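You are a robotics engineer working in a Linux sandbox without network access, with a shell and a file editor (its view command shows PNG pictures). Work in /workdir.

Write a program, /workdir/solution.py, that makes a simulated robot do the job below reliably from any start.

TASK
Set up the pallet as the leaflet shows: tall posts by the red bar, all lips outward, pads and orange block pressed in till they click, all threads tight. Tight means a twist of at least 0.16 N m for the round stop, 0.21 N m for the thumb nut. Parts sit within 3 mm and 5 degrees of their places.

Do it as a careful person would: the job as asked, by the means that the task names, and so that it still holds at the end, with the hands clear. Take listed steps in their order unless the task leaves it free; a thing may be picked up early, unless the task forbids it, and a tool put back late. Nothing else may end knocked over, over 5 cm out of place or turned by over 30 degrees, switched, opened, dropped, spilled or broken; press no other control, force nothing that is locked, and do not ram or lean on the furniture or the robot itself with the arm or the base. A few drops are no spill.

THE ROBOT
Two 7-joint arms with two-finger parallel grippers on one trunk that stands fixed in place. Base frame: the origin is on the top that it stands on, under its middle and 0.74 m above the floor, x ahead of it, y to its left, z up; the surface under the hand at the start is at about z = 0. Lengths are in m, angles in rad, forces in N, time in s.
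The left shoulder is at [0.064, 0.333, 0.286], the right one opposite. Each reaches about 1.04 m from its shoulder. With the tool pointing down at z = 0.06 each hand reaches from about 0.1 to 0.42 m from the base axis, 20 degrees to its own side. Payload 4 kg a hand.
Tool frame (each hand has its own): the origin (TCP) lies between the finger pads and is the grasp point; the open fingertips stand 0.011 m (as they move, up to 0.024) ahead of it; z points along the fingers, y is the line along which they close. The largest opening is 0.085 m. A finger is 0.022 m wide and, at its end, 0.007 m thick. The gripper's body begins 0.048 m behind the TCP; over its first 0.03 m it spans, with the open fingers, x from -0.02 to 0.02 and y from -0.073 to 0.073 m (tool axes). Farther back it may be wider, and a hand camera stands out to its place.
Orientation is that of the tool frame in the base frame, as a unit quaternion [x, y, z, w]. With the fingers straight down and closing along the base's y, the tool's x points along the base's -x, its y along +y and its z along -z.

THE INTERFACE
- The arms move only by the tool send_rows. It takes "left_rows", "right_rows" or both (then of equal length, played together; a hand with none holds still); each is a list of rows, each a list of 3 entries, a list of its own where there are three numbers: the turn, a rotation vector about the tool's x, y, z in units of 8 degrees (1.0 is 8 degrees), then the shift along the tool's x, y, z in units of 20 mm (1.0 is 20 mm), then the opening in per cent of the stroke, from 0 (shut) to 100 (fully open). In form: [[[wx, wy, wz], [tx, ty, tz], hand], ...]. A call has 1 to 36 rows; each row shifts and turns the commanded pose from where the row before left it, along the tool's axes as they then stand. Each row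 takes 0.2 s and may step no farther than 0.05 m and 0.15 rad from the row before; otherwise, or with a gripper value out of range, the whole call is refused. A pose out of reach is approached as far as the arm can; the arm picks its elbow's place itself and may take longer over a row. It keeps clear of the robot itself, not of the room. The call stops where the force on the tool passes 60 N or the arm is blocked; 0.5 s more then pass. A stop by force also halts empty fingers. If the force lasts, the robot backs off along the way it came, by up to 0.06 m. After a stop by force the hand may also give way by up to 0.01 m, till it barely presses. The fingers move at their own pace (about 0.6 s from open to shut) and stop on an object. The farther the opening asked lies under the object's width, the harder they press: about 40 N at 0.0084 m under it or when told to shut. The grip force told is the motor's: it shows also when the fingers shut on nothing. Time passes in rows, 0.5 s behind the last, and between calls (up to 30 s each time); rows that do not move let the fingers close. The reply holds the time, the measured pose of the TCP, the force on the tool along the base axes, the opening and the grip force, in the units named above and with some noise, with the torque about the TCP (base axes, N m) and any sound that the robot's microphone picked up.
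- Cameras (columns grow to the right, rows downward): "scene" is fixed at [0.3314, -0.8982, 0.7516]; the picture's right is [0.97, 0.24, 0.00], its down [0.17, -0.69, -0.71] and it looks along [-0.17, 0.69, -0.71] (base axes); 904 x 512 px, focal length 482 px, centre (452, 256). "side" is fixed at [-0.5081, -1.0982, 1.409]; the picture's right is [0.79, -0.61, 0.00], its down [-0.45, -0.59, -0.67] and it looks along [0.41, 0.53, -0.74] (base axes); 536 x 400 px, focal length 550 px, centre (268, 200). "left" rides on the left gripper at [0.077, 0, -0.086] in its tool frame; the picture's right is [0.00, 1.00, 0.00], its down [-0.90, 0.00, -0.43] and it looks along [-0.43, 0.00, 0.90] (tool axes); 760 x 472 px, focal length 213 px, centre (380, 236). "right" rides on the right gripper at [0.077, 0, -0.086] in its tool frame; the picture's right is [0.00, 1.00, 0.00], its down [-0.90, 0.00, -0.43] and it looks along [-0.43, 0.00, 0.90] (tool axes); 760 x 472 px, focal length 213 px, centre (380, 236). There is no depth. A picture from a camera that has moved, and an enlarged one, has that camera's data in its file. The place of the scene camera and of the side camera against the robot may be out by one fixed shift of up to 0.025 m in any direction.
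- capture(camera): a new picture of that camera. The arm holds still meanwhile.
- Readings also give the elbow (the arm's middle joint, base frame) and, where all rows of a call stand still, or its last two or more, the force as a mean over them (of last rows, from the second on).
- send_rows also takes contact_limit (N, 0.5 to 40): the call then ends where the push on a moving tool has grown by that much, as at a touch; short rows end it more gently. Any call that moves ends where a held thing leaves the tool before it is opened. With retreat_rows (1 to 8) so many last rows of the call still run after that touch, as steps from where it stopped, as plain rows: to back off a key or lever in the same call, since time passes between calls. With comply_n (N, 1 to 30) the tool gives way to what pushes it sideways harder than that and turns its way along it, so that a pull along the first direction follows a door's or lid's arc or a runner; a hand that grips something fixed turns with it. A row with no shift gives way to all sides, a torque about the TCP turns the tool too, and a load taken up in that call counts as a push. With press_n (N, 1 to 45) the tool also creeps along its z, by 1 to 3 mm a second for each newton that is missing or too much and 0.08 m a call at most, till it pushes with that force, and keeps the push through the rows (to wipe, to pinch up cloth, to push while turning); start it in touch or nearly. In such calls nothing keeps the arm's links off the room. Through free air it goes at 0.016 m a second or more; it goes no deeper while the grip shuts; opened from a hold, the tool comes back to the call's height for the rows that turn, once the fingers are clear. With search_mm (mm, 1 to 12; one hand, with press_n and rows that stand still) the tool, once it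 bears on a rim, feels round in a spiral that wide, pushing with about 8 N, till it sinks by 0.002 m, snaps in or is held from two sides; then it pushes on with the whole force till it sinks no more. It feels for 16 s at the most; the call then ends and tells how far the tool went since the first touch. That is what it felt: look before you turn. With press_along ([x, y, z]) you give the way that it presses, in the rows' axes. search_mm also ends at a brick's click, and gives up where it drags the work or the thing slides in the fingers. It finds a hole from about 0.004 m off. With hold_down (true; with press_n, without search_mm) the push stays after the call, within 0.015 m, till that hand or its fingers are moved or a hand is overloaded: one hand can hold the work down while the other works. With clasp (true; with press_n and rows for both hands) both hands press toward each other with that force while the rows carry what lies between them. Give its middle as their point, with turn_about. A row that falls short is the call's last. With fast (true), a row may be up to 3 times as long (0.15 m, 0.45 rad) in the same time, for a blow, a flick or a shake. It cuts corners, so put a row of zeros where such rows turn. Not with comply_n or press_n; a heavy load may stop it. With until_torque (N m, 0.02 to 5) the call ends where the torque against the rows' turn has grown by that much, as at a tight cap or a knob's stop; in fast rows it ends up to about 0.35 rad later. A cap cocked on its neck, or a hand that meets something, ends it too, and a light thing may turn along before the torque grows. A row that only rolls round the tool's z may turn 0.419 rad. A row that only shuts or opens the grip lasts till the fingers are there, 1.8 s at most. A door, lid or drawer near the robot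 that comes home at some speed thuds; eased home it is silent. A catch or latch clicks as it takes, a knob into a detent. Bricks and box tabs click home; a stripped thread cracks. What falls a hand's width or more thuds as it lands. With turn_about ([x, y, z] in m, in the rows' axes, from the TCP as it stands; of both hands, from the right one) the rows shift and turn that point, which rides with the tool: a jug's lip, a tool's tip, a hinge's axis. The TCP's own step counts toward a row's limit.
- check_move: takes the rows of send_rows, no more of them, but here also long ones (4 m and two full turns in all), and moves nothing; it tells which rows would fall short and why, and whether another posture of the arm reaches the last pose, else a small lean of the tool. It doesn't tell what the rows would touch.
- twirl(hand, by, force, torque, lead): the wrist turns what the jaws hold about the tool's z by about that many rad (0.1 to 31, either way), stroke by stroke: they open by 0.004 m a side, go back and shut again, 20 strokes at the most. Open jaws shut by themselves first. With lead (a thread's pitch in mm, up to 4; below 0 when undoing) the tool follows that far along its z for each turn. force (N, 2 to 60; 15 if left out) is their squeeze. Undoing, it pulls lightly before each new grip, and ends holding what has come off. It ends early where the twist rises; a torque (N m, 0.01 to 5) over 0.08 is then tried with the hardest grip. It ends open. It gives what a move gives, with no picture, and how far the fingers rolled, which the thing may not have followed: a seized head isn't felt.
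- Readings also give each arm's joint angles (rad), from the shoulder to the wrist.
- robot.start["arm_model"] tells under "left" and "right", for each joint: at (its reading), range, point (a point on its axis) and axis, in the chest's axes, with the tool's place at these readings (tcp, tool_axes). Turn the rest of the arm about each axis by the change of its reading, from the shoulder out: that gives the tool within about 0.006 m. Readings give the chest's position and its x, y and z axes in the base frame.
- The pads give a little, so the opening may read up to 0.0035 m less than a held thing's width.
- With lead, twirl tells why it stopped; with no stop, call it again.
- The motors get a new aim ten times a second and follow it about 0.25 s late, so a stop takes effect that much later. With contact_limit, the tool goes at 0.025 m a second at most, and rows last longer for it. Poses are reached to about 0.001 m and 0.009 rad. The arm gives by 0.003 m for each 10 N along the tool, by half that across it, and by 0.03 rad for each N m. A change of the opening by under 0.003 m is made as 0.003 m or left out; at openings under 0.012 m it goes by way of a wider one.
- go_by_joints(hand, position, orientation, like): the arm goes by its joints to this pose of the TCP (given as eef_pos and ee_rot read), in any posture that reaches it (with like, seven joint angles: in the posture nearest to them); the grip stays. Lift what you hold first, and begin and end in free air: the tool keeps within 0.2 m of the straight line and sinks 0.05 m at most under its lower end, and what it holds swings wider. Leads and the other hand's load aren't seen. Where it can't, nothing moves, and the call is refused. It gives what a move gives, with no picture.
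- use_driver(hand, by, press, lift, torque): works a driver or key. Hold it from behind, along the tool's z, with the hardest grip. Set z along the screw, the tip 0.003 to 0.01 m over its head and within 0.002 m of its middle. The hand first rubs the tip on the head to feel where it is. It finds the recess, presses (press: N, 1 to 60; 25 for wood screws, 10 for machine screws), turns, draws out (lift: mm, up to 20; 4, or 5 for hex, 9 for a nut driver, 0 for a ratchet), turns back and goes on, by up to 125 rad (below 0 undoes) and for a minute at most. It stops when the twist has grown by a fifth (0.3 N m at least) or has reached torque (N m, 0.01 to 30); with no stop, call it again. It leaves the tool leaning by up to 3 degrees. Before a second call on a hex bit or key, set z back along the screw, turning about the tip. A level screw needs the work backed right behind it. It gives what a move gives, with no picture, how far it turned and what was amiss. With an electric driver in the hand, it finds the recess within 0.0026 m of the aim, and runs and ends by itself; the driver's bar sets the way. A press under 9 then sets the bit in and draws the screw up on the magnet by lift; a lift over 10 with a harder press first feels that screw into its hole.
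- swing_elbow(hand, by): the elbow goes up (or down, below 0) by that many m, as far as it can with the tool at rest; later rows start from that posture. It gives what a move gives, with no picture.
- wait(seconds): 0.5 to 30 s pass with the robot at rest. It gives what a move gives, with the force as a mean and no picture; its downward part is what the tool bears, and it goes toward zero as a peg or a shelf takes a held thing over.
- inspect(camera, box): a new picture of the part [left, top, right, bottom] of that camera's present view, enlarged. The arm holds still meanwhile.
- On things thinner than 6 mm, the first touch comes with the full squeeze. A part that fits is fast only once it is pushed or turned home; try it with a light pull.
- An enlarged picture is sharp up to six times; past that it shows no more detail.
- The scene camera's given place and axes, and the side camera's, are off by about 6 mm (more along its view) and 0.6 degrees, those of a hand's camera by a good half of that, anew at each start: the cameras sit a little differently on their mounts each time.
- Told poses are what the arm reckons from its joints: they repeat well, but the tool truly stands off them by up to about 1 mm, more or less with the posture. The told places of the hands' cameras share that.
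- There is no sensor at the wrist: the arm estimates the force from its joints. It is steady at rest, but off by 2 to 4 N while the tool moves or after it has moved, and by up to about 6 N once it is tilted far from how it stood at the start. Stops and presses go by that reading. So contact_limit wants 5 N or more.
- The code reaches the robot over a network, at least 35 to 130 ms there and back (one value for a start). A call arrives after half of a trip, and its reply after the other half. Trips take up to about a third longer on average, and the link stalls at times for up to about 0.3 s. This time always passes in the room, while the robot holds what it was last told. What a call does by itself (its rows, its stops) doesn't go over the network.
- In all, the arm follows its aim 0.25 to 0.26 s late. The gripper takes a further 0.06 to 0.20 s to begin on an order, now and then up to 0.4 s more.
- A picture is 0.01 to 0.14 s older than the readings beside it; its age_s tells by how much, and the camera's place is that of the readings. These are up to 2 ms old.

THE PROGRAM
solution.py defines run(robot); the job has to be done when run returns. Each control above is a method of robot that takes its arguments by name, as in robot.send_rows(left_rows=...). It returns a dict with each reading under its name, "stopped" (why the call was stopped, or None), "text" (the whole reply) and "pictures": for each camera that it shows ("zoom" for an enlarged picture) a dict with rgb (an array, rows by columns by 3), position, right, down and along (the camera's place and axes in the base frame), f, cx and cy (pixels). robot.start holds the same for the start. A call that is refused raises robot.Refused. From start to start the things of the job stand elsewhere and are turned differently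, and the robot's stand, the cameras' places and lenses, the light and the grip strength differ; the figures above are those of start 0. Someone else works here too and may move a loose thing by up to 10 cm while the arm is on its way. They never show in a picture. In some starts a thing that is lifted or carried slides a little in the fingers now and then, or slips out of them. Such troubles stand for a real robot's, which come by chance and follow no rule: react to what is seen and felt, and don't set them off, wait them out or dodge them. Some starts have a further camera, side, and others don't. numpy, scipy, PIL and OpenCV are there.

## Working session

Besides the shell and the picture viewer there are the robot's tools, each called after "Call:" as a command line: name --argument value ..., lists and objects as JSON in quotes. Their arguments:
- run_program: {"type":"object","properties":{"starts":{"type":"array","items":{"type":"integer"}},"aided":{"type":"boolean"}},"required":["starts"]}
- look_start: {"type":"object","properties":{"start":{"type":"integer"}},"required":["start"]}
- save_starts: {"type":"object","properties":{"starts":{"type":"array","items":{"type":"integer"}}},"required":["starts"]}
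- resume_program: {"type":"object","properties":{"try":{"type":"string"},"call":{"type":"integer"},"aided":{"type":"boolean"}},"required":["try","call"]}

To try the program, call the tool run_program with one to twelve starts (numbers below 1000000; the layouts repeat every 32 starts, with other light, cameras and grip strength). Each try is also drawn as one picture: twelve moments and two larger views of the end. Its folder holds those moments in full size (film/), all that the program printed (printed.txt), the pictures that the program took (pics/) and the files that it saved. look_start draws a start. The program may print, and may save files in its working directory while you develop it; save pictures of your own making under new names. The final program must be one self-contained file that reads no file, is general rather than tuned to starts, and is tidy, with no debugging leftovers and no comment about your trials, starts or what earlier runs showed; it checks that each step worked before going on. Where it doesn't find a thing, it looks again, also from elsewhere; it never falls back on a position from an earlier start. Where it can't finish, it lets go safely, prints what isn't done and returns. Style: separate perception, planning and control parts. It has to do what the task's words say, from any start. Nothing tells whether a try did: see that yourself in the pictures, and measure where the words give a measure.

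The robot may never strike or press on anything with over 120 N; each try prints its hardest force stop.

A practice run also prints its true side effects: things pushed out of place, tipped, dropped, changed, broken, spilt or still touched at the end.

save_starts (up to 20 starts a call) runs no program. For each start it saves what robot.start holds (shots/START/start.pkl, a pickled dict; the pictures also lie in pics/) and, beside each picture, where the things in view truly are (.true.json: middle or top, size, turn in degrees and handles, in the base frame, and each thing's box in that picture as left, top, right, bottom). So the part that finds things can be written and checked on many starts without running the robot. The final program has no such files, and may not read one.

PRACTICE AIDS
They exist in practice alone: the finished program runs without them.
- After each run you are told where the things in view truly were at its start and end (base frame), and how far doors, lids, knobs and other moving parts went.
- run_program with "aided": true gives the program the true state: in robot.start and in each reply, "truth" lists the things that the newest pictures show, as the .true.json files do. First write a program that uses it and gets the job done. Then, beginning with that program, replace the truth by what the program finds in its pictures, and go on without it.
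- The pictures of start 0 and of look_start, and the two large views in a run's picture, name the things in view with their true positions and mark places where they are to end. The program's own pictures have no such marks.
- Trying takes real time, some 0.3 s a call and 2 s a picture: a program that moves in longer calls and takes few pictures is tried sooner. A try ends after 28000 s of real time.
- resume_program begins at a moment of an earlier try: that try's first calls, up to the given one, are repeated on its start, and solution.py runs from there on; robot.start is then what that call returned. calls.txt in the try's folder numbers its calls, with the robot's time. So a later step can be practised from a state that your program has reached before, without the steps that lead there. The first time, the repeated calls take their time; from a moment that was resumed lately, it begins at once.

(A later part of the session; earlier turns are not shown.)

```bash
cd /workdir && wc -l src/*.py && cat src/52_handle.py
```

```text
   220 src/00_base.py
    79 src/10_shapes.py
   130 src/11_parts.py
    89 src/20_kin.py
    79 src/21_body.py
   238 src/30_view.py
    53 src/31_locate.py
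   131 src/32_scene.py
   262 src/33_find.py
   141 src/40_space.py
    33 src/41_stance.py
   413 src/42_grasp.py
   188 src/50_control.py
   192 src/51_survey.py
   336 src/52_handle.py
   155 src/53_job.py
  2739 total


HARDEST = 60        # the hardest grip, in N
RECOGNISED = 0.45   # the least score at which a held part counts as seen


@dataclass
class Load:
    """A part in a hand; grasp holds the tool's pose in the part's frame as it was last seen."""
    arm: Arm
    thing: Thing
    grasp: Grasps

    @property
    def width(self):
        return self.grasp.widths[0] * MM

    @property
    def pose(self):
        return self.arm.tool @ inverse(self.grasp.poses[0])

    def tool_for(self, T):
        return T @ self.grasp.poses[0]

    def has_slid_to(self, T):
        away, turned = self.thing.shape.difference(self.pose, T)
        return away > 2.2 * MM or turned > 0.08

    def is_at(self, T):
        self.thing.pose, self.grasp = T, replace(self.grasp, poses=(inverse(T) @ self.arm.tool)[None])


class Handler:
    """The hands' skills: each checks that it worked, and raises Trouble if it did not."""

    def __init__(self, driver, lookout):
        self.driver, self.lookout, self.scene = driver, lookout, driver.scene
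        self.load = None

    def pick(self, thing, reach, grasp):
        driver, arm, width, planned = self.driver, reach.arm, grasp.widths[0] * MM, thing.pose
        driver.take_turn(arm)
        driver.grip(arm, width + SLACK_MM * MM)
        driver.travel(arm, reach.drawn_back)
        self.lookout.confirm(arm, thing)
        away, turned = thing.shape.difference(thing.pose, planned)
        if away > 3 * MM or turned > 0.12:
            raise Trouble(f"the {thing.kind} has shifted")
        tool = thing.pose @ inverse(planned) @ reach.tool
        driver.glide(arm, tool @ pose(-0.035 * Z), 0.05)
        stopped = driver.glide(arm, tool, 0.025, contact_limit=9)
        log("descent", stopped, (twist_between(tool, arm.tool) * 1e3).round(1), arm.force)
        if np.linalg.norm((tool - arm.tool)[:3, 3]) > 2.5 * MM:
            self._withdraw(arm)
            self.lookout.lose(thing, "was not reached")
        if not stopped:
            driver.aim(arm, tool)
        held = inverse(thing.pose) @ arm.tool
        driver.grip(arm, 0)
        log("gripped", thing.kind, round(arm.gap * 1e3, 1), arm.force, LAST[0][arm.side + "_finger_force"])
        self.load = Load(arm, thing, replace(grasp, poses=held[None]))
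        if abs(arm.gap + MM - width) > 3.5 * MM:
            self.let_go()
            self.lookout.lose(thing, "was not gripped as planned")
        thing.base = None
        driver.glide(arm, shifted(arm.tool, 0.016 * Z), 0.03)
        self._still_held(driver.glide(arm, shifted(tool, RISE * Z)))
        self._look_at_load()

    def _withdraw(self, arm, by=BACK_OFF):
        self.driver.glide(arm, arm.tool @ pose(-by * Z), 0.06)

    def let_go(self, back_off=BACK_OFF):
        load, self.load = self.load, None
        load.thing.pose = load.pose
        self.driver.grip(load.arm, load.arm.gap + 0.5 * SLACK_MM * MM)
        self.driver.grip(load.arm, load.width + SLACK_MM * MM)
        self._withdraw(load.arm, back_off)

    def _still_held(self, stopped=None):
        load = self.load
        load.thing.pose = load.pose
        if stopped:
            log("stopped", stopped, load.arm.gap)
            self.driver.settle()
        if load.arm.gap < 2 * MM:
            self.load = None
            self.lookout.lose(load.thing, "has dropped from the fingers")
        if abs(load.arm.gap + MM - load.width) > 5 * MM:
            self.dump()

    def dump(self):
        """Lowers a part that is held in an unknown way till it touches the bench, and leaves it there."""
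        load, self.load = self.load, None
        driver, arm, thing = self.driver, load.arm, load.thing
        hanging = rod((0, 0, 0), (0, 0, 0.02 + 1.6 * thing.shape.radius), 0.7 * thing.shape.radius, 1).skin(0.01)
        posture = plan_dump(self.scene, arm, thing)
        try:
            driver.glide(arm, shifted(arm.tool, max(DUMP_HEIGHT - arm.tool[2, 3], 0) * Z))
            if posture is not None:
                driver.travel(arm, posture, np.concatenate([hand_skin(round(arm.gap / MM), 0.012), hanging]), [thing])
                driver.glide(arm, shifted(arm.tool, (0.032 - arm.tool[2, 3]) * Z), 0.012, contact_limit=5)
        finally:
            log("dumped at", eul(arm.tool))
            driver.grip(arm, 0.06)
            thing.pose = pose(arm.tool[:3, 3])
            self._withdraw(arm)
            self.lookout.lose(thing, "had to be left on the bench")

    def _sight(self, *also):
        """Where the held part seems to be, how surely, and the picture, which also takes in the given points."""
        load, thing = self.load, self.load.thing
        self.driver.settle()
        self._still_held()
        view = self.driver.picture(load.arm, np.concatenate([thing.corners, *also]))
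        T, score = in_hand(thing, load.arm.tool, load.arm.gap, view, self.scene)
        log("in hand", round(score, 2), view.number, (twist_between(inverse(load.arm.tool) @ thing.pose @ pose(axes=(inverse(thing.pose) @ load.arm.tool)[:3, :3]), inverse(load.arm.tool) @ T @ pose(axes=(inverse(thing.pose) @ load.arm.tool)[:3, :3])) * 1e3).round(1), round(load.arm.gap * 1e3, 1))
        return T, score, view

    def _look_at_load(self):
        """Finds how the part now sits in the fingers; tells whether it has slid."""
        T, score, _ = self._sight()
        if score < RECOGNISED:
            self.dump()
        has_slid = self.load.has_slid_to(T)
        self.load.is_at(T)
        return has_slid

    def _carry(self, posture):
        load = self.load
        part = apply(inverse(load.grasp.poses[0]), load.thing.shape.solids.skin(0.008))
        points = np.concatenate([hand_skin(int(load.grasp.widths[0]), 0.012), part])
        try:
            self.driver.travel(load.arm, posture, points, [load.thing])
        finally:
            self._still_held()

    def _bring(self, reach):
        """Carries the part to over where the reach sets it; gives that pose, or None if it has slid meanwhile."""
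        T = reach.tool @ inverse(self.load.grasp.poses[0])
        self._carry(reach.raised)
        return None if self._look_at_load() else T

    def hand_over(self, handover):
        """Gives the part to the other hand, unless it has slid on the way there."""
        driver, load, thing = self.driver, self.load, self.load.thing
        arm, grasp, width = handover.taker.arm, handover.grasp, handover.grasp.widths[0] * MM
        if self._bring(handover.giver) is None:
            return
        driver.grip(arm, width + SLACK_MM * MM)
        driver.travel(arm, handover.taker.drawn_back)
        driver.glide(arm, thing.pose @ grasp.poses[0] @ pose(-0.04 * Z), 0.06)
        self._look_at_load()
        view = driver.picture(arm, thing.corners)
        T, score = track(thing, view, self.scene, OFFERED, frame(thing.middle - view.eye, view.pose[:3, 1]))
        log("offered", round(score, 2), view.number, (twist_between(thing.pose, T) * 1e3).round(1))
        tool = T @ grasp.poses[0]
        clear = score > 0.5 and hands_apart(load.grasp, grasp) > 1.5 * MM
        if clear and not driver.glide(arm, tool, 0.02, contact_limit=9):
            driver.aim(arm, tool)
            driver.grip(arm, 0)
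        log("taken", round(arm.gap * 1e3, 1), (twist_between(tool, arm.tool) * 1e3).round(1), arm.force, load.arm.force)
        if abs(arm.gap + MM - width) > 3.5 * MM:
            driver.grip(arm, width + SLACK_MM * MM)
            self._withdraw(arm, HANDS_OFF)
            driver.park(arm)
            return
        self.let_go(HANDS_OFF)
        self.load = Load(arm, thing, replace(grasp, poses=(inverse(T) @ tool)[None]))
        driver.take_turn(arm)
        self._look_at_load()

    def put_down(self, reach):
        """Sets the part on the bench; tells whether it did."""
        driver, arm, thing = self.driver, reach.arm, self.load.thing
        T = self._bring(reach)
        if T is None:
            return False
        tool = self.load.tool_for(T)
        driver.glide(arm, shifted(tool, 0.012 * Z))
        self._still_held(driver.glide(arm, tool, 0.012, contact_limit=6))
        log("put", (twist_between(tool, arm.tool) * 1e3).round(1), arm.force)
        self.let_go()
        thing.pose = shifted(thing.pose, -thing.corners[:, 2].min() * Z)
        self.lookout.confirm(arm, thing)
        return True

    def insert(self, reach, base, seat):
        """Puts the part into its seat on the base and lets go; tells whether it did."""
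        driver, arm, load, thing = self.driver, reach.arm, self.load, self.load.thing
        kind, before = KINDS[thing.kind], base.pose
        T = self._bring(reach)
        if T is None:
            return False
        seat = thing.shape.twin_near(seat, inverse(before) @ T)
        around = apply(seat, ring(0.075, 0, 8)) * (1, 1, 0) - (base.pose[2, 3] - DECK_TOP) * Z
        goal = self.lookout.locate(base, driver.picture(arm, apply(base.pose, around))) @ seat
        hover = (kind.entry + 5) * MM * Z
        try:
            for _ in range(3):
                view = self._hover(shifted(goal, hover), apply(base.pose, around))
                if view is None:
                    return False
                goal = self.lookout.locate(base, view) @ seat
                driver.aim(arm, shifted(load.tool_for(goal), hover - 2.5 * MM * Z))
                if self._lower(goal, kind):
                    self.let_go()
                    return True
            raise Trouble(f"the {thing.kind} does not go in")
        finally:
            if self.load:
                driver.glide(arm, shifted(arm.tool, 0.04 * Z))

    def _hover(self, T, around):
        """Holds the part at a pose just over its seat; gives a picture of both, or None if it has slid.

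        The seat may hide the part there, so a slide is believed only if it also shows from higher up.
        """
        driver, load, arm = self.driver, self.load, self.load.arm
        self._still_held(driver.glide(arm, load.tool_for(T), 0.06))
        seen, score, view = self._sight(around)
        if score > RECOGNISED and not load.has_slid_to(seen):
            load.is_at(seen)
            return view
        log("doubtful hover")
        self._still_held(driver.glide(arm, shifted(arm.tool, 0.04 * Z), 0.06))
        if self._look_at_load():
            return None
        self._still_held(driver.glide(arm, load.tool_for(T), 0.06))
        return self._sight(around)[2]

    def _lower(self, goal, kind):
        """Presses the part down, feeling for the hole if need be; tells whether it went in."""
        driver, arm, load = self.driver, self.load.arm, self.load
        bias, driver.heard = float(np.clip(arm.force[2], -4, 6)), ""

        def press(force, **options):
            for _ in range(6):
                z = arm.tool[2, 3]
                stopped = driver.press(arm, force + bias, **options)
                self._still_held(stopped)
                log("press", force, options, "off", ((load.pose - goal)[:3, 3] * 1e3).round(1), arm.force, driver.heard, stopped)
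                if z - arm.tool[2, 3] < 0.5 * MM or arm.force[2] > 0.8 * force + bias or options:
                    break
            return (load.pose - goal)[2, 3] / MM - kind.sunk

        if press(7) > 1 and press(9, search_mm=4) > 3.5 and not driver.clicked:
            return False
        heights = [press(force) for force in (20, 30) if kind.clicks and not driver.clicked]
        return not heights or driver.clicked or heights[-1] < 1

    def push_home(self, thing):
        """Presses on a part with the shut fingers; gives how far its top then is over where it was thought to be."""
        driver, reach = self.driver, plan_push(self.scene, thing)
        if reach is None:
            raise Trouble(f"the {thing.kind} cannot be pressed")
        arm = reach.arm
        driver.take_turn(arm)
        driver.grip(arm, 0)
        driver.travel(arm, reach.raised)
        driver.glide(arm, shifted(reach.tool, 0.008 * Z), 0.06)
        for force in (8, 22, 35):
            if force < 30 or not driver.clicked:
                driver.press(arm, force, 10)
                log("push", force, ((arm.tool - reach.tool)[:3, 3] * 1e3).round(1), arm.force, driver.heard)
        over = (arm.tool - reach.tool)[2, 3]
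        self._withdraw(arm)
        return over

    def shove(self, thing):
        """Pushes a part that cannot be gripped to where there is more room; it then has to be found anew."""
        driver, plan = self.driver, plan_shove(self.scene, thing)
        log("shove", plan and (eul(plan[0].tool), plan[1]))
        if plan:
            reach, way = plan
            arm = reach.arm
            driver.take_turn(arm)
            driver.grip(arm, 0)
            driver.travel(arm, reach.raised)
            if not driver.glide(arm, reach.tool, 0.025, contact_limit=7):
                driver.glide(arm, shifted(reach.tool, way), 0.015, contact_limit=7)
                driver.glide(arm, shifted(arm.tool, -0.1 * way))
            driver.glide(arm, shifted(arm.tool, RISE * Z))
        self.lookout.lose(thing, "could not be gripped where it lay")

    def height_over(self, arm, thing, base, seat):
        """How far a part stands over its seat, if it is on it at all; the scene follows."""
        around = apply(base.pose @ seat, ring(0.075, 0, 8)) * (1, 1, 0) + DECK_TOP * Z
        view = self.driver.picture(arm, np.concatenate([around, thing.corners]))
        goal = self.lookout.locate(base, view) @ seat
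        T, score = on_seat(thing, goal, view, self.scene)
        log("on seat", thing.kind, round(score, 2), view.number, (twist_between(goal, T) * 1e3).round(1))
        if score < 0.42:
            self.lookout.lose(thing, "is not on its seat")
        height = max((T - goal)[2, 3], 0)
        thing.pose = base.pose @ shifted(seat, height * Z)
        return height, goal

    def screw(self, thing, base, seat):
        """Turns a part down its stud till it is tight; gives the arm that did."""
        driver, kind = self.driver, KINDS[thing.kind]
        plan = plan_turning(self.scene, thing, base.pose @ seat)
        if plan is None:
            raise Trouble(f"the {thing.kind} cannot be turned")
        arm, posture, tool, stroke = plan
        grip = inverse(base.pose @ seat) @ tool
        driver.take_turn(arm)
        driver.grip(arm, (kind.pinches[0][1] + 16) * MM)
        driver.travel(arm, posture)
        height, goal = self.height_over(arm, thing, base, seat)
        tool, proof = goal @ grip, kind.tight + 0.09
        driver.glide(arm, shifted(tool, 0.04 * Z))
        driver.glide(arm, tool, 0.025, contact_limit=9)
        driver.aim(arm, tool)

        def bears(torque, force, angle, longest):
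            """Turns by up to that angle; tells whether the twist then rose to the torque."""
            by = min(stroke, longest)
            for _ in range(int(angle / by) + 1):
                stopped = driver.twirl(arm, by=by, force=force, torque=torque, lead=kind.pitch)
                log("twirl", str(stopped)[:26], torque, force, ((arm.tool - tool)[:3, 3] * 1e3).round(1), round(angle_between(arm.tool, tool), 2), round(arm.gap * 1e3, 1), driver.heard)
                if arm.gap < 0.01:
                    break
                driver.glide(arm, tool, 0.05)
                if "rose to the torque" in str(stopped):
                    return True
            return False

        bears(proof, 18, 2 * np.pi * height / (kind.pitch * MM), np.inf)
        tight = bears(proof, HARDEST, 7 * np.pi, 1.3)
        if tight:
            bears(2 * proof, HARDEST, 2, 1.1)
        self._withdraw(arm)
        if not tight:
            raise Trouble(f"the {thing.kind} does not get tight")
        return arm
```

```bash
cd /workdir && cat src/53_job.py && cat src/50_control.py
```

```text
# =============================================================================
# The job
# =============================================================================

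# The leaflet's steps: the kind of part and its seat on the deck (mm, and the turn that puts a lip outward).
DECK_STEPS = [("block", (-8, 0, 0), 0),
              ("bar", (-128, 0, 10), 0),
              ("nut", (-128, 28, 20), 0), ("nut", (-128, -28, 20), 0),
              ("stop", (112, 0, 0), 0),
              ("tall post", (-68, 56, 0), 0), ("tall post", (-68, -56, 0), np.pi),
              ("short post", (52, 56, 0), 0), ("short post", (52, -56, 0), np.pi)]
PAD_SEATS = {"tall post": pose((0, -3 * MM, 52 * MM)), "short post": pose((0, -3 * MM, 30 * MM))}


class Job:
    """Works through the leaflet's steps, and sets right what goes wrong on the way."""

    def __init__(self, robot):
        self.driver = Driver(robot)
        self.scene, self.lookout = self.driver.scene, Lookout(self.driver)
        self.handler = Handler(self.driver, self.lookout)

    def todo(self):
        """The parts that are not mounted."""
        return [name for name, kind in KINDS.items()
                for _ in range(kind.count - sum(bool(thing.base) for thing in self.scene.of_kind(name)))]

    def do(self):
        self._survey()
        for _ in range(2 * len(self.todo())):
            self._step(*self._next_step())
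            if not self.todo() and self._still_whole():
                return

    def _still_whole(self):
        """Looks the finished pallet over, and tells whether every part is still on it."""
        self.lookout.review(self.scene.deck.middle, radius=0.13, distance=0.28)
        return not self.todo()

    def _next_step(self):
        """The first seat that is still to be filled: the kind of part, what it goes on, and its pose on that."""
        scene = self.scene
        steps = [(kind, scene.deck, pose(np.array(place) * MM, rot(angle * Z))) for kind, place, angle in DECK_STEPS]
        steps += [("pad", post, seat) for kind, seat in PAD_SEATS.items() for post in scene.of_kind(kind)]
        return next(step for step in steps if not any(thing.base for thing in self._seated(*step)))

    def _survey(self):
        for _ in range(2):
            try:
                return self.lookout.survey()
            except Trouble as trouble:
                log("TROUBLE survey", trouble)
                print(f"Looking again: {trouble}.")
                self.lookout.forget()
        self.lookout.survey()

    def _step(self, kind, base, seat):
        """Mounts one part, unless an earlier step turns out to be undone."""
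        shunned, unsure, jammed, todo = [], None, False, self.todo()
        self.driver.heard = ""
        log("=====", kind)
        for _ in range(16):
            try:
                self._unload()
                if unsure is not None or self.scene.missing():
                    self.lookout.review(base.middle if unsure is None else unsure)
                    unsure = None
                if self.todo() != todo:
                    return
                seated = [] if jammed else self._seated(kind, base, seat)
                thing = seated[0] if seated else self._move(kind, base, seat, shunned)
                jammed = False
                if thing and self._fasten(thing, base, seat):
                    return
                if thing:
                    jammed = not KINDS[kind].pitch
                    self.lookout.lose(thing, "is not home")
            except Trouble as trouble:
                log("TROUBLE", kind, trouble)
                print(f"Trying again: {trouble}.")
                unsure = unsure if trouble.place is None else trouble.place
        raise Trouble(f"the {kind} could not be mounted")

    def _seated(self, kind, base, seat):
        """The parts that stand on that seat."""
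        offsets = {thing: thing.shape.difference(thing.pose, base.pose @ seat) for thing in self.scene.of_kind(kind)}
        play = (KINDS[kind].sunk + 4) * MM
        return [thing for thing, (away, turned) in offsets.items() if away < play and turned < 0.15]

    def _move(self, kind, base, seat, shunned):
        """Picks a part up and takes it one leg of its route; gives it if it is then on the seat."""
        thing, route, leg = next_leg(self.scene, kind, base.pose @ seat, shunned)
        if not route:
            return self.handler.shove(thing)
        reach, grasp, _ = leg
        shunned.append((reach.arm, reach.tool))
        self.handler.pick(thing, reach, grasp)
        for _ in range(6):
            load = self.handler.load
            reach, is_seat = route.second_leg(load.arm, load.grasp)
            if reach is None:
                break
            if isinstance(reach, Handover):
                self.handler.hand_over(reach)
            elif self.handler.insert(reach, base, seat) if is_seat else self.handler.put_down(reach):
                return thing if is_seat else None
        raise Trouble(f"the {kind} cannot be set down as it is held")

    def _fasten(self, thing, base, seat):
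        """Screws or presses a part home on its seat; tells whether it then is."""
        driver, handler, kind = self.driver, self.handler, KINDS[thing.kind]
        height, _ = handler.height_over(driver.working, thing, base, seat)
        if kind.pitch:
            height, _ = handler.height_over(handler.screw(thing, base, seat), thing, base, seat)
        elif kind.clicks and not driver.clicked or height > 1.5 * MM:
            felt = height + handler.push_home(thing)
            height = max(felt, handler.height_over(driver.working, thing, base, seat)[0])
        if height > 2.2 * MM and not (kind.clicks and driver.clicked):
            return False
        thing.pose, thing.base = base.pose @ thing.shape.twin_near(seat, inverse(base.pose) @ thing.pose), base
        return True

    def _unload(self):
        """Sets down whatever is still held."""
        for attempt in range(4):
            load = self.handler.load
            if load:
                reach, _ = Route(self.scene, load.thing, None).second_leg(load.arm, load.grasp)
                if reach is None or attempt == 3:
                    self.handler.dump()
                self.handler.put_down(reach)

    def clear(self):
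        """Lets go, and takes both hands away."""
        with contextlib.suppress(Trouble):
            self._unload()
        with contextlib.suppress(Trouble):
            if self.handler.load:
                self.handler.dump()
        for arm in self.driver.arms:
            with contextlib.suppress(Trouble):
                self.driver.park(arm)


def run(robot):
    job = Job(robot)
    for work in (job.do, job.clear):
        try:
            work()
        except Exception as trouble:
            log(traceback.format_exc())
            print(f"Stopped: {trouble}.")
    print(f"Not mounted: {', '.join(job.todo())}." if job.todo() else "The pallet is set up.")


# =============================================================================
# Control
# =============================================================================

ROW_TURN, ROW_SHIFT, ROW_TIME, MOST_ROWS = np.radians(8), 0.02, 0.2, 36


class Trouble(Exception):
    """A step did not go as planned; place is where things may no longer be as the scene has them."""

    def __init__(self, what, place=None):
        super().__init__(what)
        self.place = place


class Driver:
    """Moves the arms, takes their pictures, and keeps their state up to date."""

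    def __init__(self, robot):
        self.robot, self.rng = robot, np.random.default_rng(0)
        start = robot.start
        self.arms = [Arm(side, Kinematics(start["arm_model"][side], start["chest position"])) for side in SIDES]
        self.scene = Scene(self.arms)
        self.asked = {arm: STROKE for arm in self.arms}
        self.mounts = {name: Mount() for name in start["pictures"]}
        self.heard, self.settled, self.working = "", True, None
        self._read(start)
        self.first_views = {name: self._view(name, picture) for name, picture in start["pictures"].items()}

    def _read(self, reply):
        for arm in self.arms:
            arm.q = np.array(reply[f"{arm.side}_joint angles"])
            arm.tool = pose(reply[f"{arm.side}_eef_pos"], Rotation.from_quat(reply[f"{arm.side}_ee_rot"]).as_matrix())
            arm.gap = reply[f"{arm.side}_finger_gap"]
            arm.force = np.array(reply.get(f"{arm.side}_mean force", reply[f"{arm.side}_force"]))
        self.heard += str(reply.get("heard", ""))
        self.settled = False
        return reply.get("stopped")

    def _order(self, control, **arguments):
        """Calls one of the robot's controls, and tells why it was stopped, if it was."""
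        try:
            return self._read(getattr(self.robot, control)(**arguments))
        except self.robot.Refused as refusal:
            raise Trouble(f"{control} was refused: {refusal}") from None

    @property
    def clicked(self):
        return "snap" in self.heard or "click" in self.heard

    def _view(self, camera, picture):
        return View(picture, self.mounts[camera], self.scene.robot().clear_of(picture["position"]))

    def settle(self):
        if not self.settled:
            self._order("wait", seconds=0.5)
            self.settled = True

    def pixels(self, arm, points):
        """Where points lie in the whole picture of a hand's camera."""
        lens = self.first_views[arm.side]
        local = apply(inverse(arm.tool @ CAMERA @ lens.mount.error), points)
        return lens.centre + lens.f * local[:, :2] / np.maximum(local[:, 2:], 0.01)

    def zoom(self, arm, pixels, spare=8):
        """An enlarged picture that takes in those pixels."""
        self.settle()
        size = self.first_views[arm.side].size
        low, high = np.clip(pixels.min(0) - spare, 0, size), np.clip(pixels.max(0) + spare, 0, size)
        half = size / 2 * max(((high - low) / size).max(), 1 / 6)
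        middle = np.clip((low + high) / 2, half, size - half)
        corners = np.round(np.concatenate([middle - half, middle + half])).astype(int).tolist()
        return self._view(arm.side, self.robot.inspect(camera=arm.side, box=corners)["pictures"]["zoom"])

    def picture(self, arm, points):
        self.settle()
        return self.zoom(arm, self.pixels(arm, points))

    def row(self, arm, step=np.eye(4)):
        twist, opening = twist_between(np.eye(4), step), np.clip(100 * self.asked[arm] / STROKE, 0, 100)
        return [(twist[3:] / ROW_TURN).tolist(), (twist[:3] / ROW_SHIFT).tolist(), float(opening)]

    def rows(self, arm, start, end, speed):
        count = max(np.linalg.norm((end - start)[:3, 3]) / (ROW_TIME * speed), angle_between(start, end) / 0.13)
        way = between(start, end, np.linspace(0, 1, int(count) + 2))
        return [self.row(arm, step) for step in inverse(way[:-1]) @ way[1:]]

    def send(self, arm, rows, **options):
        """Plays the rows, and tells why they were stopped, if they were."""
        for k in range(0, len(rows), MOST_ROWS):
            stopped = self._order("send_rows", **{f"{arm.side}_rows": rows[k:k + MOST_ROWS]}, **options)
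            if stopped:
                return stopped
        return None

    def glide(self, arm, target, speed=0.1, **options):
        return self.send(arm, self.rows(arm, arm.tool, target, speed), **options)

    def aim(self, arm, target):
        """Takes up the last bit of the way to a pose."""
        for _ in range(2):
            if np.linalg.norm((target - arm.tool)[:3, 3]) > 0.3 * MM or angle_between(arm.tool, target) > 0.006:
                self.glide(arm, target, 0.03)

    def press(self, arm, force, rows=8, **options):
        """Presses straight down."""
        down = (-arm.tool[2, :3]).tolist()
        stopped = self.send(arm, [self.row(arm)] * rows, press_n=force, press_along=down, **options)
        if "passed its limit" in str(stopped):
            raise Trouble(f"the {arm.side} hand was knocked", arm.tool[:3, 3])
        return stopped

    def twirl(self, arm, **options):
        stopped = self._order("twirl", hand=arm.side, **options)
        self.asked[arm] = arm.gap
        return stopped

    def grip(self, arm, gap):
        self.asked[arm] = gap
        self.send(arm, [self.row(arm)])

    def travel(self, arm, goal, points=None, load=()):
        """Goes by the joints to a posture, round whatever is in the way."""
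        points = hand_skin(round(arm.gap / MM), 0.012) if points is None else points
        target = arm.kinematics.forward(goal[None])[0]
        for _ in range(5):
            way = self.scene.space(arm, *load).path(goal, points, self.rng, laden=bool(load))
            if way and all(self._hop(arm, posture) for posture in way):
                return
            log("off the way", way is None)
            if np.linalg.norm((target - arm.tool)[:3, 3]) < 5 * MM and angle_between(target, arm.tool) < 0.03:
                return
            if not way:
                break
        raise Trouble(f"no way for the {arm.side} arm")

    def _hop(self, arm, goal):
        """One straight move of the joints, halved till the tool keeps near its line; tells whether it got there."""
        tools = arm.kinematics.forward(np.linspace(arm.q, goal, 9))
        places = tools[:, :3, 3]
        if (np.linalg.norm(places - np.linspace(places[0], places[-1], 9), axis=1).max() > 0.08
                or places[:, 2].min() < places[[0, -1], 2].min() - 0.02 or np.abs(goal - arm.q)[:6].max() > 1.5):
            return self._hop(arm, (arm.q + goal) / 2) and self._hop(arm, goal)
        log("from", arm.q.round(2), "to", goal.round(2))
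        try:
            stopped = self._order("go_by_joints", hand=arm.side, position=places[-1].tolist(), like=goal.tolist(),
                                  orientation=Rotation.from_matrix(tools[-1, :3, :3]).as_quat().tolist())
        except Trouble as trouble:
            log("refused", str(trouble)[25:200], arm.side, arm.q.round(2), goal.round(2), eul(arm.tool), eul(tools[-1]))
            stopped = self._trace(arm, goal)
        log("hop", arm.side, "dq", np.abs(arm.q - goal).max().round(2), "dp", (np.linalg.norm(arm.tool[:3, 3] - places[-1]) * 1e3).round(1), (arm.q - goal).round(1), stopped)
        if stopped:
            raise Trouble(f"the {arm.side} arm was stopped: {stopped}", arm.tool[:3, 3])
        return np.abs(arm.q - goal).max() < 0.35

    def _trace(self, arm, goal):
        """Leads the tool by rows along the way that a straight move of the joints would take."""
        way = arm.kinematics.forward(np.linspace(arm.q, goal, int(np.abs(goal - arm.q).sum() / 0.08) + 2))
        return self.send(arm, [row for a, b in zip([arm.tool, *way[1:]], way[1:]) for row in self.rows(arm, a, b, 0.2)])

    def park(self, arm):
        """Takes an arm up and out of the way."""
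        if np.abs(arm.q[:6] - PARKED).max() > 0.3:
            space, up = self.scene.space(arm), shifted(arm.tool, np.array([0, 0.03, 0.06])[:, None] * Z)
            room = space.hand_room(up, hand_skin(round(arm.gap / MM), 0.012))
            if arm.tool[2, 3] < 0.13 and len(space.glide(arm.q, up)) == 3 and room.min() >= min(room[0], 0.01):
                self.glide(arm, up[-1])
            self.travel(arm, arm.parked().q)

    def take_turn(self, arm):
        for other in self.arms:
            if other is not arm:
                self.park(other)
        self.working = arm

    def stand(self, arms, targets, earlier, distance, **options):
        """Takes the camera of one of the arms to where it sees the targets well, and tells which."""
        choices = [(worth * (1.6 if arm is self.working else 1), arm, posture) for arm in arms
                   for worth, posture in stances(self.scene, arm, targets, earlier, distance, self.rng, **options)]
        for _, arm, posture in sorted(choices, key=lambda choice: -choice[0]):
            with contextlib.suppress(Trouble):
                self.take_turn(arm)
                self.travel(arm, posture)
                self.settle()
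                return arm
        raise Trouble("no place to look from")
```

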